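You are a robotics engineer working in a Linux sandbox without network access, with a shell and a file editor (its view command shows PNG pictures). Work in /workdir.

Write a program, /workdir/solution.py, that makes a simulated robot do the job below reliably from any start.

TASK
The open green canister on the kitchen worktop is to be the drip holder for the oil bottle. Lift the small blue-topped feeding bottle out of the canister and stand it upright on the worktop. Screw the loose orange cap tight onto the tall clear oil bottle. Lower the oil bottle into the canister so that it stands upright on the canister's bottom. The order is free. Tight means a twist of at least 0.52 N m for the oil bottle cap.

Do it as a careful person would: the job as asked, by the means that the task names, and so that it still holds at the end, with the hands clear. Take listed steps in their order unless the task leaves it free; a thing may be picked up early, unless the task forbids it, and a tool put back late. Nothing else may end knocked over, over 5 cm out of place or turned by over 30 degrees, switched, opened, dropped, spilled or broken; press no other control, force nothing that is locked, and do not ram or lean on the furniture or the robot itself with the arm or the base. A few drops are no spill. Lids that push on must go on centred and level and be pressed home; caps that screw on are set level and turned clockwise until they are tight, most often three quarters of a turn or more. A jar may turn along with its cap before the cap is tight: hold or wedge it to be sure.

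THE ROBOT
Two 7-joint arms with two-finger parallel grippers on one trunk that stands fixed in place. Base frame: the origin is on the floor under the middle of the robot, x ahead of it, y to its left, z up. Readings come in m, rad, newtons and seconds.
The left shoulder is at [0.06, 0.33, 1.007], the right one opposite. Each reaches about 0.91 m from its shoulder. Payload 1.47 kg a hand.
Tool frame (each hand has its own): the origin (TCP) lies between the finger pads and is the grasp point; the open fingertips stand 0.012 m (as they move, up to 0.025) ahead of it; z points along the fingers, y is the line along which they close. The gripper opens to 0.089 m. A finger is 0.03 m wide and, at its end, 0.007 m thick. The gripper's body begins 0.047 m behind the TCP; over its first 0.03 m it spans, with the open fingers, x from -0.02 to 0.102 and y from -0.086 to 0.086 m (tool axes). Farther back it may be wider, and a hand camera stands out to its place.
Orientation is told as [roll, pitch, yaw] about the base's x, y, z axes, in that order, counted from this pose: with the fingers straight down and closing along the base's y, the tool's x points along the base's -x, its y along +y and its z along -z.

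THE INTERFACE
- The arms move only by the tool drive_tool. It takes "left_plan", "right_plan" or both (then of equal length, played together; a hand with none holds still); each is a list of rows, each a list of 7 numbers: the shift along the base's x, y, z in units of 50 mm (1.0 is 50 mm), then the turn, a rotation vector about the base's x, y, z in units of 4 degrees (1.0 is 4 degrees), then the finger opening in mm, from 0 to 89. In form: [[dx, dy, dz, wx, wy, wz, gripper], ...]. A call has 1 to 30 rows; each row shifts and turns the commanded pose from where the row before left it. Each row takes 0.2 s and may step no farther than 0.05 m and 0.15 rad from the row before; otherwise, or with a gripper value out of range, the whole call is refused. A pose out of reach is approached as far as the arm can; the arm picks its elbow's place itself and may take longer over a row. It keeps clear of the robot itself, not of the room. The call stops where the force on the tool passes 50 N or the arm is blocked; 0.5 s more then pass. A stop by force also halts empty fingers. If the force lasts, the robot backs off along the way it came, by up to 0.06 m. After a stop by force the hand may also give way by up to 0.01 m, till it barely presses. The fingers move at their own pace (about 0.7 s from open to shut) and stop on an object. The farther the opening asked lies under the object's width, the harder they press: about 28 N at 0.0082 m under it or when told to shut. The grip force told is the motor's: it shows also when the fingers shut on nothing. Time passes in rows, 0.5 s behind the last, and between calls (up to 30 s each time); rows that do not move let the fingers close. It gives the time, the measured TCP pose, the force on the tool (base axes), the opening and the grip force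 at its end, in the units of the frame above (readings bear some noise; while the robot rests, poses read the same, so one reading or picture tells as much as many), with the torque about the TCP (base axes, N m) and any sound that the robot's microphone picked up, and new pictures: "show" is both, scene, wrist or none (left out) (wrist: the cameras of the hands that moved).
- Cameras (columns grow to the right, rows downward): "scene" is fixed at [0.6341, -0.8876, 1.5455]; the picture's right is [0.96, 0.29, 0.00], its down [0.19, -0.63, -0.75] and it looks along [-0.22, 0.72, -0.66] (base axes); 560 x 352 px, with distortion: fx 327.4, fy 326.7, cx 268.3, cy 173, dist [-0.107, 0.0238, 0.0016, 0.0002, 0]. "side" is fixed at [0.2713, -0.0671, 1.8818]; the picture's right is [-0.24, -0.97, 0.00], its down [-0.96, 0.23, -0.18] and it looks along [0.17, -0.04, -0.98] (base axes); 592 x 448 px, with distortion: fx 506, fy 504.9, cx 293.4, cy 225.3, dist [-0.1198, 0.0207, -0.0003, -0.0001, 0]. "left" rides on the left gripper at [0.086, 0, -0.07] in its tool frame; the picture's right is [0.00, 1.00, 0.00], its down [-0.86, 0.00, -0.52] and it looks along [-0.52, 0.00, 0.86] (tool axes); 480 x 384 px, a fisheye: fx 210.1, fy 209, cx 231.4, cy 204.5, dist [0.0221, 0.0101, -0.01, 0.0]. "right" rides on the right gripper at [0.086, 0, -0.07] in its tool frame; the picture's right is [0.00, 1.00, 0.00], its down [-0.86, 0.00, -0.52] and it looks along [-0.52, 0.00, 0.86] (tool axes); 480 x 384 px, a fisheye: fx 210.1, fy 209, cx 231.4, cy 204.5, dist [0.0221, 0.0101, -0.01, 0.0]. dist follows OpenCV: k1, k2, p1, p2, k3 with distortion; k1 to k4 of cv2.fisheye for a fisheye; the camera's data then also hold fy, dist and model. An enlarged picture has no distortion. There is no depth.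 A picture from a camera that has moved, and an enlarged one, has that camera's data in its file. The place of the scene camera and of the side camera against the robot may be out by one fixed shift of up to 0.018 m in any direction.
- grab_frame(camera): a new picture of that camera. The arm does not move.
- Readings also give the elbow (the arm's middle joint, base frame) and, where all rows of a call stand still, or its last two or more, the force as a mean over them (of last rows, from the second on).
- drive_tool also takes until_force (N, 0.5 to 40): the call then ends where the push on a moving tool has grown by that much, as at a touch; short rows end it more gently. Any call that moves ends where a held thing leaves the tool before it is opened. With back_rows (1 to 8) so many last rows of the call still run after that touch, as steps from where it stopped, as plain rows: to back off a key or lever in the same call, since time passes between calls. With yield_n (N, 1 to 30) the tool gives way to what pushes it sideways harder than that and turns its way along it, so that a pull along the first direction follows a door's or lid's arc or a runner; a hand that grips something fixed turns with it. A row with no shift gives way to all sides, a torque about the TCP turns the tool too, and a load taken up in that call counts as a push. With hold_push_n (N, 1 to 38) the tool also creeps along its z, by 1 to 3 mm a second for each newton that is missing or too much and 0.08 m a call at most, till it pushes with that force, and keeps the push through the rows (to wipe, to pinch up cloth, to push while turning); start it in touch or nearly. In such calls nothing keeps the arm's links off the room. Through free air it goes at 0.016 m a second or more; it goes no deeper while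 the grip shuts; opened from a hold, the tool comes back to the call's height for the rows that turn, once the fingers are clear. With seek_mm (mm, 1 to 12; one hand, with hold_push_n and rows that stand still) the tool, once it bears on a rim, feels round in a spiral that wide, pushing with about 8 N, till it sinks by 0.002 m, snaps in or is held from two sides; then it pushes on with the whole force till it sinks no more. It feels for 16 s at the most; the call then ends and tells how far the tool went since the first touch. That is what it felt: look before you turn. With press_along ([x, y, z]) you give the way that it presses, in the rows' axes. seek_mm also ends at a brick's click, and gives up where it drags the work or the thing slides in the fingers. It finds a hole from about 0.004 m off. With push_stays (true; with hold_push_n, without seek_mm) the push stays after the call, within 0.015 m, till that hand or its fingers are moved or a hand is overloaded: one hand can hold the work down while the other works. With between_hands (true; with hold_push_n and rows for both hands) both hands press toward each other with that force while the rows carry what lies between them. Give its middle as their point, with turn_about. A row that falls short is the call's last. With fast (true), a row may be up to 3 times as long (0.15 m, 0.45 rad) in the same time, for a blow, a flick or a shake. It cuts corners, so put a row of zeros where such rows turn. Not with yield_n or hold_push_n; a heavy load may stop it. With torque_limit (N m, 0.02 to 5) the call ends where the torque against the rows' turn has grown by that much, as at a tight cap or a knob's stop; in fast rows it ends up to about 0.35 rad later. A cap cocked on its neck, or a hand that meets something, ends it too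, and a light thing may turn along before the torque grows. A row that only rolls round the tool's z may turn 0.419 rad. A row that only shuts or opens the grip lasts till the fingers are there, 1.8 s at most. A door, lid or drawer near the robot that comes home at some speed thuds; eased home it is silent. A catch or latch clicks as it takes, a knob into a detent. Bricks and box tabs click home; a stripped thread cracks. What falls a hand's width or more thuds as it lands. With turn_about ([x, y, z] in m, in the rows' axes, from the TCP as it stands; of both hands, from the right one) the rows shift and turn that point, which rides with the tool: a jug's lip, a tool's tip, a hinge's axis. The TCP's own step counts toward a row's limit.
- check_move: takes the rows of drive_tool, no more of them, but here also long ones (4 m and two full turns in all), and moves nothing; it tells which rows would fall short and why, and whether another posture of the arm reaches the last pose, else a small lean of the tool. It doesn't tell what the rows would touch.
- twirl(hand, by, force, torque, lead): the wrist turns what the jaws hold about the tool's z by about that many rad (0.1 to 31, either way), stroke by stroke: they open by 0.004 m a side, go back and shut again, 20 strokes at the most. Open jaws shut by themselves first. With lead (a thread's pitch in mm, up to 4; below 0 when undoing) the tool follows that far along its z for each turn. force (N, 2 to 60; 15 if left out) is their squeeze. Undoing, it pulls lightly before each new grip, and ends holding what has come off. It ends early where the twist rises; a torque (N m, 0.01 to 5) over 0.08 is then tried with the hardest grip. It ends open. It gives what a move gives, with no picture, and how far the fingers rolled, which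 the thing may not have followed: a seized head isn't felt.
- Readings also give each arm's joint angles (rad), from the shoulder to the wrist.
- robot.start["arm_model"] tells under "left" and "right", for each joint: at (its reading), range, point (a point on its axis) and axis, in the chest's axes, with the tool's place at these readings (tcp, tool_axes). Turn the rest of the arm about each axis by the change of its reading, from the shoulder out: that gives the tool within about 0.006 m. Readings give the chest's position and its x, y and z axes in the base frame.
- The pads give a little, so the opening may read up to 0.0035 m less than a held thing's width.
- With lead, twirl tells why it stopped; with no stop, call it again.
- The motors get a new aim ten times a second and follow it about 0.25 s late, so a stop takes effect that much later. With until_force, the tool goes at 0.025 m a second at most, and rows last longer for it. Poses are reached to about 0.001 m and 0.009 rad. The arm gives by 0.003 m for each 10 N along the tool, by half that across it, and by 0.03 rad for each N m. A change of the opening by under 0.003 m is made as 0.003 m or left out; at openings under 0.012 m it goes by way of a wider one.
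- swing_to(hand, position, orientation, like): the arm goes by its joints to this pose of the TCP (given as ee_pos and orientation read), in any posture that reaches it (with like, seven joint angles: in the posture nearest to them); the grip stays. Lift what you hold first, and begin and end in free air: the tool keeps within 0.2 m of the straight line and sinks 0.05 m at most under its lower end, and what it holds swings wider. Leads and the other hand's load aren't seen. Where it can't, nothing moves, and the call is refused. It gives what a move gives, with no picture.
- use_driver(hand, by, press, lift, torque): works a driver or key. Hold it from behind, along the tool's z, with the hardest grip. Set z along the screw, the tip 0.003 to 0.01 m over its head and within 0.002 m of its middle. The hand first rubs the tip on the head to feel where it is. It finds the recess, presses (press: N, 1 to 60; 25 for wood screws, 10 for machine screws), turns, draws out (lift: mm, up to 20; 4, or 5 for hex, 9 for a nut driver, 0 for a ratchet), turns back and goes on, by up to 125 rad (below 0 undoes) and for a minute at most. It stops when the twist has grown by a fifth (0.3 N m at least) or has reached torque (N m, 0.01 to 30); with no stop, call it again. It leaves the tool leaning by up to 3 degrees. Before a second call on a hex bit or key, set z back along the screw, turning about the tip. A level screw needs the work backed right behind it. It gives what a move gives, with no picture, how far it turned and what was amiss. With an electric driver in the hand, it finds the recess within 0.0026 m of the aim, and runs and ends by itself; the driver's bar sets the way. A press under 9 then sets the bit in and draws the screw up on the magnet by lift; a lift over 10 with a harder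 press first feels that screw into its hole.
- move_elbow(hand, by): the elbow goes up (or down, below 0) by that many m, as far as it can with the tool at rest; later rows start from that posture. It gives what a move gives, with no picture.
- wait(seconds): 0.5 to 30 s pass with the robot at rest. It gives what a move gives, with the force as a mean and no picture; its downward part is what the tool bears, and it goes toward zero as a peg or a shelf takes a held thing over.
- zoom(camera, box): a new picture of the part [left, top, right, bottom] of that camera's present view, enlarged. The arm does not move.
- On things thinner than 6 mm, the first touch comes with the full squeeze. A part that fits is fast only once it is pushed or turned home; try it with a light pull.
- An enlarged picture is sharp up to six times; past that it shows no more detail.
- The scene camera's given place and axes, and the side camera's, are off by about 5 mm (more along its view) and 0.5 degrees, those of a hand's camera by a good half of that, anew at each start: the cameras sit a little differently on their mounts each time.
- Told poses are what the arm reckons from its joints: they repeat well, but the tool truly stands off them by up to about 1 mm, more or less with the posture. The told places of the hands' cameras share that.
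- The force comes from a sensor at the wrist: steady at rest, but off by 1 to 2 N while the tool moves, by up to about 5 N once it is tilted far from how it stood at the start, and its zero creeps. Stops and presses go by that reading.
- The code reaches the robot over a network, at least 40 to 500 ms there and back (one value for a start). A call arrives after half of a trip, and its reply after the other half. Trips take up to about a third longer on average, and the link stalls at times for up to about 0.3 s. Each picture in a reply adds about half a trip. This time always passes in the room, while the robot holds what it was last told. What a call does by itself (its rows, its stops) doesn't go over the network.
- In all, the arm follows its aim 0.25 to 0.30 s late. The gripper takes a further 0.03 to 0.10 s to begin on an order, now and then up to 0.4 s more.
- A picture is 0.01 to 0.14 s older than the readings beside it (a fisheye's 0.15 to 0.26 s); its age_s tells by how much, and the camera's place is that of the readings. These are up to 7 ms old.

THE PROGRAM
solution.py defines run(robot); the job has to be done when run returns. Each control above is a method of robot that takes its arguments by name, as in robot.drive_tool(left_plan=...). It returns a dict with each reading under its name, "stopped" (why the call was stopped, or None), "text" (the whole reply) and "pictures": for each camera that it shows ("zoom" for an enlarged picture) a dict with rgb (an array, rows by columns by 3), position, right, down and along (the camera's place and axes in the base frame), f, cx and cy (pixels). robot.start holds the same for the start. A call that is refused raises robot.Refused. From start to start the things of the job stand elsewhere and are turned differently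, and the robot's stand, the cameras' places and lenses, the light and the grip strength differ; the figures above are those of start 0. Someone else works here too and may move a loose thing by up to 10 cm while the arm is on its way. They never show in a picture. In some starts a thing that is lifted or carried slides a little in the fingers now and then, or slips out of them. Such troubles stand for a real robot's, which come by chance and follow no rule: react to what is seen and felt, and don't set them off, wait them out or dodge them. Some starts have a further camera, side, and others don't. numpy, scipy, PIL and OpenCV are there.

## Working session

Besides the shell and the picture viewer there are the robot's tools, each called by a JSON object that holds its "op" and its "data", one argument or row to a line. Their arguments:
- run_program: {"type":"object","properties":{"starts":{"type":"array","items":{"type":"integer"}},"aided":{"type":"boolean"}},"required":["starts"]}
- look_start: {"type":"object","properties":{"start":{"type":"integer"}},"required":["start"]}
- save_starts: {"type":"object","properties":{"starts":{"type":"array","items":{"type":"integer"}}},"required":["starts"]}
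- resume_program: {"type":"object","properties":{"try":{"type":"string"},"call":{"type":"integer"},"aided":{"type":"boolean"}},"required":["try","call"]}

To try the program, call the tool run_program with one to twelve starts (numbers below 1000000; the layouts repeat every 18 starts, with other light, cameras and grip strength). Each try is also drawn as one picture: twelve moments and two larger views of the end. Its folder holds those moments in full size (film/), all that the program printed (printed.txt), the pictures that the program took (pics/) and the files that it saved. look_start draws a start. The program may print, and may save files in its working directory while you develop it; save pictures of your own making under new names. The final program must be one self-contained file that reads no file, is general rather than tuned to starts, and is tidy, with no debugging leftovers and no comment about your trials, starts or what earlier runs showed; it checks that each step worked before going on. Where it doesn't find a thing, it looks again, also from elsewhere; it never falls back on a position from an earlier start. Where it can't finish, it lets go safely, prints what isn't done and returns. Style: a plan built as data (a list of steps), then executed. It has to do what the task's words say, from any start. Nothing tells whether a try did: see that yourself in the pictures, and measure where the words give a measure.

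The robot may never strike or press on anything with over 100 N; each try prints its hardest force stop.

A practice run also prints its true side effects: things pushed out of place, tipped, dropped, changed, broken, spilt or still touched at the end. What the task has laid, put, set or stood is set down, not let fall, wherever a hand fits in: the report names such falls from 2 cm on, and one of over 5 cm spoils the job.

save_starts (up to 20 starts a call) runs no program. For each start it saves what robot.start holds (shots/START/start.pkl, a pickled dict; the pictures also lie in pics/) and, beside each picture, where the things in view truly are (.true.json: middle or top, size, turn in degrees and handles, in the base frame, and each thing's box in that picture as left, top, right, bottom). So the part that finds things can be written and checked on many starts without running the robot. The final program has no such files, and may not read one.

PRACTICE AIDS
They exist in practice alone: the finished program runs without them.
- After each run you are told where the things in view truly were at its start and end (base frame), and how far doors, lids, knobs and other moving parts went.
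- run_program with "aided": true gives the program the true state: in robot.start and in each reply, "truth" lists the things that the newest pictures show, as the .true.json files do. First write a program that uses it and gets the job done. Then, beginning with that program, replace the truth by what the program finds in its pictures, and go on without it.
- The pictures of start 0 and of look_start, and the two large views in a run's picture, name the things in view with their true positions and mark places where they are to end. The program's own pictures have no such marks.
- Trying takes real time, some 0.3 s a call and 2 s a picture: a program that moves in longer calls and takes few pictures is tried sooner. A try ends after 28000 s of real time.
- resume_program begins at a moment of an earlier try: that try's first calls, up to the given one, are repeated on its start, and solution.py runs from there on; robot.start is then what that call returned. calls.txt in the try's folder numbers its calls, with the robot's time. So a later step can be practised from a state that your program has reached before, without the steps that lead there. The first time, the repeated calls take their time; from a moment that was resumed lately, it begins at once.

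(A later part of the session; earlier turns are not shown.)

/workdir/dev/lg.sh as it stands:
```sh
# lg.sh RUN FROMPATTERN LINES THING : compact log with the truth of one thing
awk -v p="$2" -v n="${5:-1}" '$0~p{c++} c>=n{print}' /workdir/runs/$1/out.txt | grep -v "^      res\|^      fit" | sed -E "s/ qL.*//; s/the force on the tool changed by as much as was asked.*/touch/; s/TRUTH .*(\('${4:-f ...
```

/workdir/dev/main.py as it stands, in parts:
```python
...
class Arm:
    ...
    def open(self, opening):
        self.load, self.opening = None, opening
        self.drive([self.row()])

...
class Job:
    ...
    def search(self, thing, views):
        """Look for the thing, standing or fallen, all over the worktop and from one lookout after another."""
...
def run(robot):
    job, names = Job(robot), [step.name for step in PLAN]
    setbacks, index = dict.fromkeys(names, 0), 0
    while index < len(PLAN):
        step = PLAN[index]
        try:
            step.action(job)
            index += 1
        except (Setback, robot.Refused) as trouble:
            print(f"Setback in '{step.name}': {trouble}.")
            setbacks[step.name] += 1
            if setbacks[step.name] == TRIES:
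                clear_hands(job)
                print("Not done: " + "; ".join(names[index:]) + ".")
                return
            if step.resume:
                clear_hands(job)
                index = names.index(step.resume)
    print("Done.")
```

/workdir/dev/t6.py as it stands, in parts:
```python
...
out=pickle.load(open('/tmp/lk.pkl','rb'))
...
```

```bash
cd /workdir && awk '/STEP take hold of the feeding/{c++} c>=1{print}' runs/026_start41/out.txt | grep -v "^      res\|^      fit\|None rel\| l n" | sed -E "s/ qL.*//; s/the force on the tool changed by as much as was asked.*/touch/; s/ Mz [-0-9.]*//; s/stopped in row//" | grep -v "1169\.\|1170\.\|1168\." | cut -c1-150 | head -90
```

```text
STEP take hold of the feeding bottle
  t139.5 r n10  [620.4, -72.4, 1094.1] att [60.1, 27.7] F [0.6, 0.5, -0.7] w 58.7 j7 -1.19  
    FIND r feeding bottle [642.2, -40.7, 803.9] rel [-101.0, 4.1, 274.7]
  t141.5 r n4  [641.6, -40.4, 993.0] att [60.0, 27.9] F [0.6, 0.6, -0.8] w 58.7 j7 -1.27  
    FIND r feeding bottle [642.9, -39.1, 803.9] rel [-86.9, 0.8, 168.0]
  t143.0 r n2  [643.0, -38.4, 993.6] att [60.0, 27.9] F [0.7, 0.5, -0.7] w 58.7 j7 -1.27  
  t146.1 r n12 {'until_force': 5} [642.6, -39.3, 933.9] att [60.1, 28.4] F [0.4, 0.6, -0.7] w 58.7 j7 -1.36  
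  t147.8 r n1  [642.6, -39.4, 934.3] att [60.0, 28.4] F [0.5, 0.6, -0.7] w 49.2 j7 -1.36  
    FIND r feeding bottle [646.8, -41.8, 798.9] rel [-64.3, 4.8, 119.2]
    SHIFT right [2.4, -4.8, -4.4]
  END level 0.7999 {'canister': [635.5, -47.2, 799.9], 'feeding bottle': [642.9, -39.1, 803.9], 'capped oil bottle': [436.3, -206.9, 799.9]}
STEP stand it on the worktop
  t150.2 r n13  [642.7, -38.7, 1017.5] att [60.0, 28.4] F [0.5, 0.7, -0.7] w 0.0 j7 -1.24 STOP  7 (right hand): the held thing left the tool; the comm
EXC Setback('the feeding bottle has slipped out of the fingers')
  t153.0 r n1  [642.9, -39.1, 1017.2] att [59.9, 28.5] F [0.5, 0.6, -0.8] w 59.7 j7 -1.24  
  t154.1 r n2  [642.3, -39.0, 1057.2] att [59.9, 28.4] F [0.8, 0.2, -0.7] w 59.7 j7 -1.18  
  t155.3 r n3  [629.8, -59.2, 1110.4] att [59.8, 28.4] F [0.4, 0.3, -0.8] w 59.7 j7 -1.14  
STEP find the things again
    FIND r canister [636.8, -40.7, 799.9] rel [-21.6, -119.6, 413.6]
    FIND r feeding bottle [644.6, -41.6, 803.9] rel [-12.9, -118.7, 414.0]
    FIND r capped oil bottle [435.2, -202.7, 799.9] rel [-196.8, 42.2, 313.6]
    POSE capped oil bottle 2 s 0.31 mid [396.3, -448.6, 830.9] slope 0 yaw 110
  END level 0.7999 {'canister': [636.8, -40.7, 799.9], 'feeding bottle': [644.6, -41.6, 803.9], 'capped oil bottle': [435.2, -202.7, 799.9]}
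STEP take hold of the feeding bottle
  t168.3 r n10  [630.2, -67.5, 1095.2] att [60.0, 28.0] F [0.4, 0.4, -1.0] w 59.7 j7 -1.21  
    FIND r feeding bottle [644.7, -40.2, 803.9] rel [-109.6, -0.6, 271.7]
  t170.4 r n4  [644.3, -40.8, 993.8] att [60.1, 28.4] F [0.6, 0.6, -0.9] w 59.7 j7 -1.30  
    FIND r feeding bottle [645.2, -39.6, 803.9] rel [-89.1, -0.6, 167.7]
  t172.0 r n2  [645.3, -39.5, 994.1] att [60.1, 27.9] F [0.5, 0.5, -0.7] w 59.7 j7 -1.29  
  t175.2 r n13 {'until_force': 5} [645.4, -39.5, 934.5] att [59.7, 28.0] F [0.4, 0.7, -1.0] w 59.7 j7 -1.37  
  t176.9 r n1  [645.3, -39.5, 934.5] att [59.8, 28.0] F [0.4, 0.7, -0.7] w 48.8 j7 -1.37  
    FIND r feeding bottle [644.6, -38.9, 803.2] rel [-61.5, -1.5, 116.0]
    SHIFT right [2.5, -3.3, -5.1]
  END level 0.7999 {'canister': [636.8, -40.7, 799.9], 'feeding bottle': [645.2, -39.6, 803.9], 'capped oil bottle': [435.2, -202.7, 799.9]}
STEP stand it on the worktop
  t180.7 r n13  [645.5, -39.3, 1102.4] att [59.6, 27.8] F [0.6, 0.6, -1.5] w 48.8 j7 -1.12  
    FIND r feeding bottle [646.2, -38.9, 972.5] rel [-59.9, 1.0, 115.2]
  t183.2 r n7  [630.3, -160.7, 1101.7] att [59.8, 28.0] F [0.7, 0.5, -1.4] w 48.8 j7 -1.35  
  t185.2 r n12  [623.8, -285.0, 1023.8] att [60.0, 28.2] F [0.5, 0.9, -0.7] w 0.0 j7 -1.67 STOP  8 (right hand): the held thing left the tool; the com
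EXC Setback('the feeding bottle has slipped out of the fingers')
  t187.6 r n1  [623.9, -285.2, 1023.7] att [59.9, 28.1] F [0.4, 0.6, -0.8] w 60.1 j7 -1.67  
  t188.7 r n2  [623.7, -285.0, 1063.7] att [59.9, 28.1] F [0.5, 0.6, -1.2] w 60.1 j7 -1.60  
  t190.0 r n3  [611.8, -306.3, 1109.9] att [59.9, 28.1] F [0.8, 0.4, -1.0] w 60.1 j7 -1.57  
STEP find the things again
    FIND r canister [638.1, -42.2, 799.9] rel [-22.9, -114.5, 414.8]
    POSE feeding bottle 2 s 0.91 mid [544.7, -182.1, 824.9] slope 0 yaw 139
  t202.5 r n5  [512.0, -169.0, 1080.1] att [22.8, 30.0] F [0.9, 0.7, -0.6] w 60.1 j7 -0.92  
  t204.4 r n4  [442.0, -97.5, 1079.9] att [23.2, 30.1] F [0.3, 1.1, -0.8] w 60.1 j7 -0.74  
    POSE feeding bottle 2 s 0.92 mid [544.2, -183.1, 824.9] slope 0 yaw 139
    POSE capped oil bottle 2 s 0.33 mid [292.6, -306.4, 830.9] slope 0 yaw -38
    FIND r capped oil bottle [434.9, -202.6, 799.9] rel [-152.8, -140.1, 338.3]
    POSE capped oil bottle 2 s 0.33 mid [292.6, -306.4, 830.9] slope 0 yaw -38
  t212.8 r n9  [559.9, -196.1, 1080.0] att [-40.5, 0.0] F [0.2, -0.1, 0.0] w 88.8 j7 0.29  
  t214.6 r n5  [559.9, -196.4, 959.7] att [-39.9, -0.3] F [0.2, -0.1, -0.1] w 88.8 j7 0.21  
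  t220.7 r n27 {'until_force': 4} [559.6, -196.2, 830.4] att [-39.9, 0.1] F [0.6, 0.2, 0.1] w 88.8 j7 0.17  
  t222.5 r n1  [559.6, -195.8, 830.5] att [-39.9, 0.2] F [0.6, 0.1, 0.3] w 49.5 j7 0.17  
  t225.8 r n13  [560.1, -195.8, 1090.7] att [-39.9, 0.4] F [0.2, 0.3, -0.3] w 49.5 j7 0.29  
  t230.3 r n19  [547.1, -356.1, 1090.6] att [-110.0, 0.1] F [0.3, 0.0, -0.2] w 49.5 j7 1.13  
  t233.5 r n12  [547.6, -356.6, 854.0] att [-110.0, 0.0] F [0.1, -0.2, -0.4] w 49.5 j7 1.03  
  t237.2 r n26 {'until_force': 3} [547.7, -356.9, 830.7] att [-110.0, -0.0] F [0.2, -0.2, 0.6] w 49.5 j7 1.03 STOP  15 (right hand): touch
  t238.2 r n1  [547.7, -356.8, 830.7] att [-109.9, -0.0] F [0.0, 0.2, 0.0] w 62.0 j7 1.03  
  t239.5 r n3  [547.3, -356.0, 870.4] att [-110.0, 0.1] F [0.1, -0.1, -0.2] w 62.0 j7 1.04  
  t241.6 r n7  [546.7, -356.1, 1110.2] att [-110.0, 0.1] F [-0.1, 0.0, 0.1] w 62.0 j7 1.14  
    FIND r canister [638.0, -42.2, 799.9] rel [-20.6, -114.7, 414.3]
    POSE feeding bottle 2 s 0.91 mid [540.4, -331.6, 824.9] slope 0 yaw 70
  t254.6 r n7  [525.7, -348.6, 1079.8] att [6.2, 30.2] F [0.4, 1.2, -0.5] w 62.0 j7 -0.99  
  t256.7 r n4  [574.3, -260.0, 1080.1] att [6.2, 30.2] F [0.2, 1.1, -0.8] w 62.0 j7 -0.77  
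    POSE feeding bottle 2 s 0.87 mid [539.3, -332.8, 824.9] slope 0 yaw 69
    POSE capped oil bottle 2 s 0.33 mid [297.8, -301.5, 830.9] slope 0 yaw -42
    FIND r capped oil bottle [435.1, -202.8, 799.9] rel [-153.5, -136.6, 338.7]
    POSE capped oil bottle 2 s 0.33 mid [297.8, -301.5, 830.9] slope 0 yaw -42
  t265.1 r n12  [543.8, -323.1, 1080.5] att [69.3, 0.0] F [0.0, -0.2, 0.1] w 88.8 j7 -1.60  
  t266.7 r n5  [542.8, -324.1, 959.2] att [69.3, 0.0] F [0.2, -0.1, 0.0] w 88.8 j7 -1.68  
  t272.8 r n27 {'until_force': 4} [543.3, -324.4, 829.8] att [69.4, -0.0] F [0.2, 0.0, 0.1] w 88.8 j7 -1.79  
  t274.6 r n1  [543.4, -324.0, 830.0] att [69.3, 0.0] F [0.1, 0.0, 0.2] w 49.2 j7 -1.79  
  t275.9 r n3  [543.2, -323.3, 860.0] att [69.3, 0.1] F [0.1, 0.0, -0.4] w 49.2 j7 -1.76  
  t277.2 r n3  [548.0, -355.7, 859.5] att [72.7, 0.0] F [0.0, 0.2, -0.3] w 49.2 j7 -1.87  
  t278.8 r n5  [548.1, -355.7, 935.3] att [72.7, 0.0] F [0.2, 0.0, -0.5] w 49.2 j7 -1.80  
  t284.3 r n24  [547.7, -355.9, 935.1] att [72.8, 90.2] F [0.3, 1.6, -3.0] w 49.2 j7 -2.58  
  t285.6 r n3  [548.4, -356.0, 910.1] att [72.9, 90.0] F [0.4, 1.6, -2.9] w 48.5 j7 -2.61  
  t286.8 r n26 {'until_force': 3} [548.3, -356.0, 910.0] att [72.9, 90.0] F [0.4, 1.6, -2.5] w 48.5 j7 -2.61 STOP  3 (right hand): touch
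  t287.9 r n1  [548.3, -356.1, 910.0] att [73.0, 90.0] F [0.3, 1.6, -2.6] w 60.4 j7 -2.61  
  t289.1 r n3  [527.8, -423.3, 909.8] att [72.8, 90.0] F [0.4, 1.4, -2.5] w 60.4 j7 -2.63  
  t290.2 r n2  [527.7, -423.5, 950.1] att [72.8, 90.0] F [0.5, 1.5, -2.5] w 60.4 j7 -2.56  
  t292.1 r n6  [512.8, -471.7, 1109.8] att [72.8, 89.8] F [0.3, 1.6, -2.5] w 60.4 j7 -2.22  
    FIND r canister [637.6, -42.5, 799.9] rel [-23.5, -115.2, 415.1]
    FIND r feeding bottle [548.1, -352.4, 799.9] rel [-100.8, 194.5, 368.9]
    FIND r capped oil bottle [435.1, -204.1, 799.9] rel [-198.6, 46.0, 312.6]
    POSE capped oil bottle 2 s 0.30 mid [395.5, -449.0, 830.9] slope 0 yaw 111
  END level 0.7999 {'canister': [637.6, -42.5, 799.9], 'feeding bottle': [548.1, -352.4, 799.9], 'capped oil bottle': [435.1, -204.1, 799.9]}
```

```bash
cd /workdir && grep -c . runs/0{13,17,18,19,24,25,26}_*/printed.txt | grep -v ":1$" | cut -d: -f1 | while read f; do echo "$(basename $(dirname $f)): $(grep -v '^Done' $f | sed 's/Setback in //' | tr '\n' '|' | cut -c1-230)"; done; cat > dev/t12.py <<'E'
import re,glob,sys,os
for d in sorted(sum((glob.glob('/workdir/runs/'+p) for p in sys.argv[1:]),[])):
    step='';w=0;out={}
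    for l in open(d+'/out.txt'):
        if l.startswith('STEP'): step=l[5:].strip()
        m=re.search(r' w ([\d.]+) ',l)
        if m: w=float(m[1])
        m=re.match(r'\s+FIND (.) (.*?) \[.*rel \[(.*)\]',l)
        if m and step in('stand it on the worktop','lower it into the canister','set the cap on the neck') and m[2]!='canister' and w<58:
            out.setdefault(m[2][:4],[]).append('%d/%d(w%d)'%(*[round(float(v)) for v in m[3].split(',')][::2],w))
    print(os.path.basename(d),' | '.join(k+' '+' '.join(v) for k,v in out.items()))
E
python3 dev/t12.py '019*' '025*'
```

```text
013_start24: 'pick up the cap': the cap has slipped out of the fingers.|'pick up the cap': the cap is no longer where it was.|'pick up the cap': the cap is no longer where it was.|'pick up the cap': the cap is no longer where it was.|Not done:
013_start25: 'take hold of the oil bottle': the right hand was stopped on its way.|'take hold of the oil bottle': the right hand was stopped on its way.|'take hold of the oil bottle': the right hand was stopped on its way.|'pick up the cap': t
013_start27: 'bring the oil bottle to the cap': the open oil bottle does not sit right in the fingers.|While letting go: the right hand was stopped on its way.|'find the things': the left hand was stopped on its way.|'find the things': the lef
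013_start35: 'take hold of the capped bottle': the right hand does not get to its aim.|'take hold of the capped bottle': the right hand does not get to its aim.|'take hold of the capped bottle': the right hand does not get to its aim.|'take ho
019_start1: 'stand it on the worktop': the right hand was stopped on its way.|While letting go: the feeding bottle has slipped out of the fingers.|
019_start8: 'stand it on the worktop': the feeding bottle has slipped out of the fingers.|
025_start41: 'stand it on the worktop': the feeding bottle has slipped out of the fingers.|
026_start41: 'stand it on the worktop': the feeding bottle has slipped out of the fingers.|'stand it on the worktop': the feeding bottle has slipped out of the fingers.|
019_start1 cap 0/22(w40) 0/22(w40) | feed -63/120(w48) | capp -136/62(w55) -135/62(w55) -135/62(w55)
019_start14 cap -1/28(w41) -1/27(w41) | feed -61/115(w49) -61/114(w49) -61/114(w49) | capp -135/62(w56) -134/63(w56) -135/62(w56)
019_start21 cap -1/27(w41) -2/28(w41) | feed -60/114(w48) -60/114(w48) -60/114(w48) | capp -135/62(w56) -134/63(w56) -135/62(w56)
019_start23 cap -1/27(w41) 0/27(w41) | feed -60/114(w49) -60/114(w49) -60/114(w49) | capp -135/64(w57) -135/62(w57) -135/62(w57)
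019_start24 cap -2/26(w41) -2/28(w41) | feed -61/115(w49) -61/115(w49) -62/116(w49) | capp -135/61(w56) -135/61(w56) -135/61(w56)
019_start25 cap -1/28(w41) -1/28(w41) | feed -60/115(w49) -60/115(w49) -60/115(w49) | capp -135/63(w57) -134/62(w57) -135/62(w57)
019_start27 cap 0/27(w40) 0/27(w40) | feed -60/114(w49) -61/115(w49) -62/114(w49) | capp -135/64(w57) -133/63(w57) -135/62(w57)
019_start35 cap -1/28(w41) -2/28(w41) | feed -60/115(w49) -60/115(w49) -60/115(w49) | capp -135/62(w55) -134/62(w55) -135/62(w55)
019_start5 cap -2/28(w41) -1/27(w41) | feed -60/116(w49) -59/116(w49) -60/115(w49) | capp -134/63(w57) -134/62(w57) -135/62(w57)
019_start8 cap -2/28(w41) -1/27(w41) | feed -62/119(w48) | capp -135/63(w57) -136/62(w56) -136/60(w56)
025_start41 cap -2/28(w41) -1/27(w41) | feed -61/116(w49) | capp -135/62(w56) -134/63(w56) -134/62(w56)
025_start42 cap -1/28(w41) -2/28(w41) | feed -60/115(w49) -60/115(w49) -60/115(w49) | capp -135/62(w56) -134/62(w56) -134/62(w56)
025_start43 cap 0/27(w41) -1/27(w41) | feed -60/115(w49) -60/115(w49) -60/114(w49) | capp -135/62(w57) -134/63(w57) -135/62(w57)
025_start44 cap -1/27(w41) -2/28(w41) | feed -60/115(w49) -60/115(w49) -60/114(w49) | capp -135/63(w56) -134/62(w56) -135/63(w56)
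025_start45 cap 0/27(w41) -1/27(w41) | feed -60/115(w49) -60/115(w49) -59/115(w49) | capp -135/63(w56) -134/63(w56) -134/64(w56)
025_start46 cap -1/27(w41) -2/27(w41) | feed -60/115(w49) -60/115(w49) -60/115(w49) | capp -135/62(w56) -135/62(w56) -134/63(w56)
025_start47 cap -1/27(w41) -1/27(w41) | feed -61/114(w49) -61/115(w49) -61/115(w49) | capp -135/63(w57) -134/63(w57) -135/62(w57)
025_start48 cap -1/28(w41) -2/28(w41) | feed -61/115(w49) -62/118(w48) -62/117(w48) | capp -135/63(w55) -134/62(w55) -145/59(w55)
025_start49 cap 0/27(w41) -1/27(w41) | feed -59/116(w49) -61/117(w48) -61/117(w48) | capp -135/63(w57) -135/63(w57) -136/61(w57)
025_start50 cap -1/27(w41) -2/28(w41) | feed -61/115(w49) -61/115(w49) -60/114(w49) | capp -134/64(w57) -135/62(w57) -134/63(w57)
025_start51 cap 0/27(w40) 0/28(w40) | feed -60/115(w49) -60/115(w49) -60/114(w49) | capp -134/64(w56) -134/62(w56) -134/62(w56)
025_start52 cap -1/25(w40) 0/25(w40) | feed -61/115(w49) -60/115(w49) -61/115(w49) | capp -140/60(w55) -140/61(w55) -140/60(w55)
```

{"op": "run_program", "data": {
  "starts": [53,54,55,56,57,58,59,60,61,62,63,64]
}}

```text
start 53: the program ran to its end; ended at 202 s after 169 calls; force stops 0; side effects: none; picture: runs/027_start53/film.png
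truly, at the start (base frame, m): feeding bottle middle [0.59, -0.04, 0.879], turned -90.0 degrees; terrazzo worktop top [0.51, -0.23, 0.8], turned -90.0 degrees; oil bottle middle [0.451, -0.202, 0.899], turned -121.0 degrees; canister middle [0.59, -0.04, 0.871], turned -90.0 degrees; oil bottle cap middle [0.42, -0.05, 0.81], turned -90.0 degrees
truly, at the end (base frame, m): feeding bottle middle [0.563, -0.366, 0.875], turned -90.0 degrees; terrazzo worktop top [0.51, -0.23, 0.8], turned -90.0 degrees; oil bottle middle [0.594, -0.044, 0.903], turned -120.0 degrees; canister middle [0.59, -0.04, 0.871], turned -90.0 degrees; oil bottle cap middle [0.594, -0.044, 0.996], turned 4.0 degrees; steel fork middle [0.725, 0.0, 0.889], turned -161.0 degrees; soup bowl middle [0.78, 0.07, 1.272], turned -90.0 degrees; rice paddle middle [0.76, -0.01, 0.899], turned 0.0 degrees
Done.

start 54: the program ran to its end; ended at 246 s after 172 calls; force stops 0; side effects: none; picture: runs/027_start54/film.png
truly, at the start (base frame, m): feeding bottle middle [0.59, -0.04, 0.879], turned -90.0 degrees; terrazzo worktop top [0.51, -0.23, 0.8], turned -90.0 degrees; oil bottle middle [0.425, -0.248, 0.899], turned 177.0 degrees; canister middle [0.59, -0.04, 0.871], turned -90.0 degrees; oil bottle cap middle [0.42, -0.05, 0.81], turned -90.0 degrees; soup bowl middle [0.78, 0.07, 1.272], turned -90.0 degrees; drinking glass middle [0.74, 0.22, 1.291], turned -90.0 degrees; steel fork middle [0.725, 0.0, 0.889], turned -178.0 degrees
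truly, at the end (base frame, m): feeding bottle middle [0.572, -0.366, 0.875], turned -90.0 degrees; terrazzo worktop top [0.51, -0.23, 0.8], turned -90.0 degrees; oil bottle middle [0.591, -0.042, 0.903], turned 175.0 degrees; canister middle [0.59, -0.04, 0.871], turned -90.0 degrees; oil bottle cap middle [0.591, -0.042, 0.996], turned 1.0 degrees; steel fork middle [0.725, 0.0, 0.889], turned -161.0 degrees; soup bowl middle [0.78, 0.07, 1.272], turned -90.0 degrees; drinking glass middle [0.74, 0.22, 1.291], turned -90.0 degrees; rice paddle middle [0.76, -0.01, 0.899], turned 0.0 degrees
Done.

start 55: the program ran to its end; ended at 199 s after 172 calls; force stops 0; side effects: none; picture: runs/027_start55/film.png
truly, at the start (base frame, m): feeding bottle middle [0.69, 0.01, 0.879], turned -90.0 degrees; terrazzo worktop top [0.61, -0.18, 0.8], turned -90.0 degrees; oil bottle middle [0.701, -0.141, 0.899], turned 121.0 degrees; canister middle [0.69, 0.01, 0.871], turned -90.0 degrees; oil bottle cap middle [0.52, 0.0, 0.81], turned -90.0 degrees
truly, at the end (base frame, m): feeding bottle middle [0.684, -0.307, 0.875], turned -90.0 degrees; terrazzo worktop top [0.61, -0.18, 0.8], turned -90.0 degrees; oil bottle middle [0.692, 0.006, 0.903], turned 152.0 degrees; canister middle [0.69, 0.01, 0.871], turned -90.0 degrees; oil bottle cap middle [0.692, 0.006, 0.996], turned -3.0 degrees
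Done.

start 56: the program ran to its end; ended at 241 s after 171 calls; force stops 0; side effects: none; picture: runs/027_start56/film.png
truly, at the start (base frame, m): feeding bottle middle [0.59, 0.01, 0.879], turned -90.0 degrees; terrazzo worktop top [0.51, -0.18, 0.8], turned -90.0 degrees; oil bottle middle [0.395, -0.385, 0.899], turned 81.0 degrees; canister middle [0.59, 0.01, 0.871], turned -90.0 degrees; oil bottle cap middle [0.42, 0.0, 0.81], turned -90.0 degrees
truly, at the end (base frame, m): feeding bottle middle [0.57, -0.309, 0.875], turned -90.0 degrees; terrazzo worktop top [0.51, -0.18, 0.8], turned -90.0 degrees; oil bottle middle [0.59, 0.009, 0.903], turned 76.0 degrees; canister middle [0.59, 0.01, 0.871], turned -90.0 degrees; oil bottle cap middle [0.59, 0.009, 0.996], turned -1.0 degrees; drinking glass middle [0.74, 0.27, 1.291], turned -90.0 degrees; steel fork middle [0.725, 0.05, 0.889], turned -161.0 degrees; soup bowl middle [0.78, 0.12, 1.272], turned -90.0 degrees; rice paddle middle [0.76, 0.04, 0.899], turned 0.0 degrees
truly, parts that move: rice cooker lever slides from 0 (shut) to 18 (open) mm: -0 at the start, -0 to -0 on the way, -0 at the end; rice cooker lid turns from 0 (shut) to 88 (open) degrees: -0 at the start, -0 to -0 on the way, -0 at the end; back burner knob turns from 0 (shut) to 160 (open) degrees: 0 at the start, 0 to 0 on the way, 0 at the end
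Done.

start 57: the program ran to its end; ended at 320 s after 240 calls; force stops 0; side effects: none; picture: runs/027_start57/film.png
truly, at the start (base frame, m): feeding bottle middle [0.64, -0.04, 0.879], turned -90.0 degrees; terrazzo worktop top [0.56, -0.23, 0.8], turned -90.0 degrees; oil bottle middle [0.606, -0.272, 0.899], turned 152.0 degrees; canister middle [0.64, -0.04, 0.871], turned -90.0 degrees; oil bottle cap middle [0.47, -0.05, 0.81], turned -90.0 degrees; steel fork middle [0.775, 0.0, 0.889], turned -178.0 degrees; rice paddle middle [0.81, -0.01, 0.899], turned 0.0 degrees
truly, at the end (base frame, m): feeding bottle middle [0.628, -0.356, 0.875], turned -93.0 degrees; terrazzo worktop top [0.56, -0.23, 0.8], turned -90.0 degrees; oil bottle middle [0.646, -0.043, 0.903], turned 171.0 degrees; canister middle [0.641, -0.04, 0.871], turned -91.0 degrees; oil bottle cap middle [0.646, -0.043, 0.996], turned 52.0 degrees; steel fork middle [0.775, 0.0, 0.889], turned -161.0 degrees
Setback in 'set the cap on the neck': the cap has slipped out of the fingers.
Done.

start 58: the program ran to its end; ended at 237 s after 169 calls; force stops 0; side effects: none; picture: runs/027_start58/film.png
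truly, at the start (base frame, m): feeding bottle middle [0.69, -0.04, 0.879], turned -90.0 degrees; terrazzo worktop top [0.61, -0.23, 0.8], turned -90.0 degrees; oil bottle middle [0.612, -0.339, 0.899], turned -167.0 degrees; canister middle [0.69, -0.04, 0.871], turned -90.0 degrees
truly, at the end (base frame, m): feeding bottle middle [0.678, -0.356, 0.875], turned -90.0 degrees; terrazzo worktop top [0.61, -0.23, 0.8], turned -90.0 degrees; oil bottle middle [0.692, -0.038, 0.903], turned -147.0 degrees; canister middle [0.69, -0.04, 0.871], turned -90.0 degrees; oil bottle cap middle [0.692, -0.038, 0.996], turned 2.0 degrees
truly, parts that move: rice cooker lever slides from 0 (shut) to 18 (open) mm: -0 at the start, -0 to -0 on the way, -0 at the end
Done.

start 59: the program ran to its end; ended at 258 s after 291 calls; force stops 0; side effects: oil bottle/cap on the floor; picture: runs/027_start59/film.png
truly, at the start (base frame, m): feeding bottle middle [0.64, -0.04, 0.879], turned -90.0 degrees; terrazzo worktop top [0.56, -0.23, 0.8], turned -90.0 degrees; oil bottle middle [0.454, -0.419, 0.899], turned -141.0 degrees; canister middle [0.64, -0.04, 0.871], turned -90.0 degrees; oil bottle cap middle [0.47, -0.05, 0.81], turned -90.0 degrees
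truly, at the end (base frame, m): feeding bottle middle [0.64, -0.04, 0.879], turned -90.0 degrees; terrazzo worktop top [0.56, -0.23, 0.8], turned -90.0 degrees; oil bottle middle [0.444, -0.19, 0.899], turned -140.0 degrees; canister middle [0.64, -0.04, 0.871], turned -90.0 degrees
truly, parts that move: rice cooker lever slides from 0 (shut) to 18 (open) mm: -0 at the start, -0 to -0 on the way, -0 at the end
Setback in 'set the cap on the neck': the cap has slipped out of the fingers.
Setback in 'find the things': the cap is not to be seen on the worktop.
Setback in 'find the things': the cap is not to be seen on the worktop.
Setback in 'find the things': the cap is not to be seen on the worktop.
Setback in 'find the things': the cap is not to be seen on the worktop.
Not done: find the things; take hold of the oil bottle; stand it ready for capping; find its neck; pick up the cap; set the cap on the neck; screw the cap down; tighten the cap; let go of the oil bottle; find the things again; take hold of the feeding bottle; stand it on the worktop; take hold of the capped bottle; lower it into the canister; check the result.

start 60: the program ran to its end; ended at 206 s after 172 calls; force stops 0; side effects: none; picture: runs/027_start60/film.png
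truly, at the start (base frame, m): feeding bottle middle [0.59, -0.04, 0.879], turned -90.0 degrees; terrazzo worktop top [0.51, -0.23, 0.8], turned -90.0 degrees; oil bottle middle [0.366, -0.193, 0.899], turned -139.0 degrees; canister middle [0.59, -0.04, 0.871], turned -90.0 degrees; oil bottle cap middle [0.42, -0.05, 0.81], turned -90.0 degrees
truly, at the end (base frame, m): feeding bottle middle [0.572, -0.362, 0.875], turned -90.0 degrees; terrazzo worktop top [0.51, -0.23, 0.8], turned -90.0 degrees; oil bottle middle [0.589, -0.037, 0.903], turned -144.0 degrees; canister middle [0.59, -0.04, 0.871], turned -90.0 degrees; oil bottle cap middle [0.589, -0.037, 0.996], turned -1.0 degrees; steel fork middle [0.725, 0.0, 0.889], turned -161.0 degrees; soup bowl middle [0.78, 0.07, 1.272], turned -90.0 degrees; rice paddle middle [0.76, -0.01, 0.899], turned 0.0 degrees; drinking glass middle [0.74, 0.22, 1.291], turned -90.0 degrees
Done.

start 61: the program ran to its end; ended at 260 s after 193 calls; force stops 0; side effects: none; picture: runs/027_start61/film.png
truly, at the start (base frame, m): feeding bottle middle [0.64, -0.04, 0.879], turned -90.0 degrees; terrazzo worktop top [0.56, -0.23, 0.8], turned -90.0 degrees; oil bottle middle [0.474, -0.448, 0.899], turned -104.0 degrees; canister middle [0.64, -0.04, 0.871], turned -90.0 degrees; oil bottle cap middle [0.47, -0.05, 0.81], turned -90.0 degrees
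truly, at the end (base frame, m): feeding bottle middle [0.622, -0.335, 0.875], turned -103.0 degrees; terrazzo worktop top [0.56, -0.23, 0.8], turned -90.0 degrees; oil bottle middle [0.639, -0.042, 0.903], turned -101.0 degrees; canister middle [0.64, -0.04, 0.871], turned -90.0 degrees; oil bottle cap middle [0.639, -0.042, 0.996], turned -2.0 degrees
truly, parts that move: rice cooker lever slides from 0 (shut) to 18 (open) mm: -0 at the start, -0 to -0 on the way, -0 at the end; rice cooker lid turns from 0 (shut) to 88 (open) degrees: -0 at the start, -0 to -0 on the way, -0 at the end; back burner knob turns from 0 (shut) to 160 (open) degrees: 0 at the start, 0 to 0 on the way, 0 at the end
Setback in 'stand it on the worktop': the feeding bottle has slipped out of the fingers.
Done.

start 62: the program ran to its end; ended at 205 s after 170 calls; force stops 0; side effects: none; picture: runs/027_start62/film.png
truly, at the start (base frame, m): feeding bottle middle [0.64, -0.04, 0.879], turned -90.0 degrees; terrazzo worktop top [0.56, -0.23, 0.8], turned -90.0 degrees; oil bottle middle [0.49, -0.138, 0.899], turned -41.0 degrees; canister middle [0.64, -0.04, 0.871], turned -90.0 degrees; oil bottle cap middle [0.47, -0.05, 0.81], turned -90.0 degrees; drinking glass middle [0.79, 0.22, 1.291], turned -90.0 degrees
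truly, at the end (base frame, m): feeding bottle middle [0.62, -0.371, 0.875], turned -90.0 degrees; terrazzo worktop top [0.56, -0.23, 0.8], turned -90.0 degrees; oil bottle middle [0.64, -0.041, 0.903], turned -37.0 degrees; canister middle [0.64, -0.04, 0.871], turned -90.0 degrees; oil bottle cap middle [0.64, -0.041, 0.996], turned -1.0 degrees
Done.

start 63: the program ran to its end; ended at 189 s after 172 calls; force stops 0; side effects: none; picture: runs/027_start63/film.png
truly, at the start (base frame, m): feeding bottle middle [0.69, 0.01, 0.879], turned -90.0 degrees; terrazzo worktop top [0.61, -0.18, 0.8], turned -90.0 degrees; oil bottle middle [0.491, -0.172, 0.899], turned 159.0 degrees; canister middle [0.69, 0.01, 0.871], turned -90.0 degrees; oil bottle cap middle [0.52, 0.0, 0.81], turned -90.0 degrees
truly, at the end (base frame, m): feeding bottle middle [0.675, -0.308, 0.875], turned -90.0 degrees; terrazzo worktop top [0.61, -0.18, 0.8], turned -90.0 degrees; oil bottle middle [0.693, 0.022, 0.903], turned 153.0 degrees; canister middle [0.69, 0.01, 0.871], turned -90.0 degrees; oil bottle cap middle [0.693, 0.022, 0.996], turned -12.0 degrees
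Done.

start 64: the program ran to its end; ended at 192 s after 169 calls; force stops 0; side effects: none; picture: runs/027_start64/film.png
truly, at the start (base frame, m): feeding bottle middle [0.64, 0.01, 0.879], turned -90.0 degrees; terrazzo worktop top [0.56, -0.18, 0.8], turned -90.0 degrees; oil bottle middle [0.627, -0.161, 0.899], turned -12.0 degrees; canister middle [0.64, 0.01, 0.871], turned -90.0 degrees; oil bottle cap middle [0.47, 0.0, 0.81], turned -90.0 degrees
truly, at the end (base frame, m): feeding bottle middle [0.624, -0.309, 0.875], turned -90.0 degrees; terrazzo worktop top [0.56, -0.18, 0.8], turned -90.0 degrees; oil bottle middle [0.644, 0.011, 0.903], turned 9.0 degrees; canister middle [0.64, 0.01, 0.871], turned -90.0 degrees; oil bottle cap middle [0.644, 0.011, 0.996], turned 0.0 degrees
Done.
```

```bash
cd /workdir && for r in 027_start57 027_start59; do echo $r; W=140 sh dev/lg.sh $r "STEP pick up the cap" 22 | grep -v "^  END"; done; grep "POSE cap" runs/027_start57/out.txt | sort -k5 -r | head -4; grep "FIND r cap \[" runs/027_start57/out.txt | head
```

```text
027_start57
STEP pick up the cap
  t57.1 l n5  [469.2, -51.0, 1054.6] att [106.8, 0.0] F [0.2, 0.2, -0.1] w 60.0 j7 2.60  
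    FIND l cap [470.5, -52.7, 804.0] rel [-2.0, 0.8, 250.6]
  t59.9 l n6  [470.0, -52.8, 888.2] att [106.7, 0.1] F [0.2, 0.5, -0.1] w 60.0 j7 2.60  
    FIND l cap [470.2, -51.2, 804.0] rel [1.3, 0.8, 84.2]
  t61.8 l n2  [470.1, -51.6, 888.8] att [107.3, 0.1] F [0.2, 0.4, 0.0] w 60.0 j7 2.60  
  t63.2 l n3  [471.1, -51.6, 848.4] att [107.2, -0.1] F [0.3, 0.5, 0.0] w 60.0 j7 2.60  
  t68.3 l n27 {'until_force': 4} [470.5, -51.8, 820.9] att [106.7, -0.1] F [-0.1, 0.3, 0.5] w 60.0 j7 2.59 STOP  21 (left hand): touch
  t69.4 l n2  [470.5, -50.4, 826.2] att [107.2, -0.1] F [0.4, 0.3, -0.1] w 60.0 j7 2.60  
  t71.2 l n1  [470.6, -50.4, 826.1] att [107.2, -0.1] F [0.4, 0.2, 0.0] w 41.2 j7 2.60  
    FIND l cap [472.4, -57.5, 794.9] rel [-7.2, -0.3, 31.2]
    SHIFT left [4.3, -0.1, -4.5]
STEP set the cap on the neck
  t74.2 l n12  [469.5, -50.7, 979.5] att [107.3, -0.2] F [0.0, 0.2, -0.4] w 0.0 j7 2.61 STOP  8 (left hand): the held thing left the tool; t
EXC Setback('the cap has slipped out of the fingers')
  t75.8 l n1  [469.6, -50.9, 979.6] att [107.3, -0.3] F [0.1, 0.2, -0.1] w 60.0 j7 2.61  
  t77.2 l n3  [469.5, -50.8, 1019.6] att [107.3, -0.3] F [-0.1, 0.0, 0.0] w 60.0 j7 2.61  
  t78.8 l n4  [469.4, -50.6, 1108.9] att [107.3, -0.3] F [0.0, 0.3, -0.5] w 60.0 j7 2.61  
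  t84.6 l n25  [339.6, 280.8, 1168.9] att [-50.0, 30.3] F [-0.4, 0.1, 1.1] w 60.0 j7 -0.18  
  t85.8 r n4 {'until_force': 3} [436.0, -188.2, 879.6] att [84.8, 90.0] F [-0.1, -0.3, 0.2] w 57.3 j7 -2.81 STOP  2 (right hand): touch
  t87.0 r n1  [435.9, -188.2, 879.5] att [84.8, 90.0] F [-0.1, -0.3, 0.1] w 68.8 j7 -2.81  
027_start59
STEP pick up the cap
  t55.1 l n5  [474.3, -50.6, 1050.3] att [107.3, 0.0] F [-0.1, 0.1, 0.0] w 60.0 j7 2.60  
    FIND l cap [470.7, -50.4, 800.0] rel [1.3, -3.4, 250.3]
  t57.7 l n6  [471.1, -50.5, 885.5] att [107.3, 0.0] F [-0.4, -0.1, 0.2] w 60.0 j7 2.60  
    FIND l cap [470.5, -50.0, 800.0] rel [0.6, -0.4, 85.5]
  t59.4 l n2  [471.0, -49.6, 885.0] att [107.3, 0.0] F [-0.2, -0.2, -0.1] w 60.0 j7 2.60  
  t60.8 l n3  [470.2, -49.8, 843.9] att [107.8, -0.0] F [-0.2, -0.1, 0.0] w 60.0 j7 2.61  
  t65.2 l n27 {'until_force': 4} [470.5, -49.9, 820.9] att [107.3, 0.0] F [-0.4, 0.1, 1.0] w 60.0 j7 2.61 STOP  19 (left hand): touch
  t66.4 l n2  [470.3, -49.9, 826.2] att [107.3, 0.0] F [-0.2, -0.2, -0.2] w 60.0 j7 2.62  
  t68.1 l n1  [470.3, -49.9, 826.4] att [107.3, -0.1] F [0.0, 0.0, -0.1] w 41.1 j7 2.62  
    FIND l cap [471.9, -54.0, 796.0] rel [-4.3, 0.2, 30.4]
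    SHIFT left [4.4, 2.9, -3.4]
STEP set the cap on the neck
  t71.8 l n12  [470.1, -50.0, 1049.4] att [107.3, -0.3] F [-0.2, -0.5, 0.1] w 4.1 j7 2.61 STOP  12 (left hand): the held thing left the tool
EXC Setback('the cap has slipped out of the fingers')
  t73.1 l n1  [470.2, -50.0, 1049.3] att [107.3, -0.3] F [-0.2, -0.4, -0.1] w 60.0 j7 2.61  
  t74.3 l n2  [470.0, -50.4, 1089.8] att [107.3, -0.2] F [-0.1, 0.0, 0.0] w 60.0 j7 2.62  
  t75.4 l n2  [469.8, -50.3, 1109.0] att [107.3, -0.2] F [0.0, -0.3, -0.2] w 60.0 j7 2.62  
  t81.2 l n25  [340.2, 281.3, 1168.8] att [-49.9, 30.0] F [-0.1, -0.6, 0.2] w 60.0 j7 -0.21  
  t82.2 r n4 {'until_force': 3} [444.2, -188.2, 875.2] att [85.2, 90.0] F [0.6, -1.2, -0.6] w 55.3 j7 -2.82 STOP  2 (right hand): touch
  t83.4 r n1  [444.2, -188.2, 875.2] att [85.2, 90.0] F [0.4, -1.1, -0.6] w 67.7 j7 -2.82  
    POSE capped oil bottle 2 s 0.36 mid [329.3, -282.5, 830.6] slope 0 yaw 63
    POSE capped oil bottle 2 s 0.27 mid [280.2, -377.8, 830.6] slope 0 yaw 8
    POSE cap 2 s 0.96 mid [512.4, -58.7, 809.4] slope 90 yaw 2
    POSE cap 2 s 0.89 mid [511.9, -62.1, 822.4] slope -33 yaw 69
    FIND r cap [469.7, -51.6, 804.0] rel [-167.2, -108.2, 325.7]
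    FIND r cap [511.5, -58.5, 799.4] rel [-130.8, -99.9, 352.3]
```

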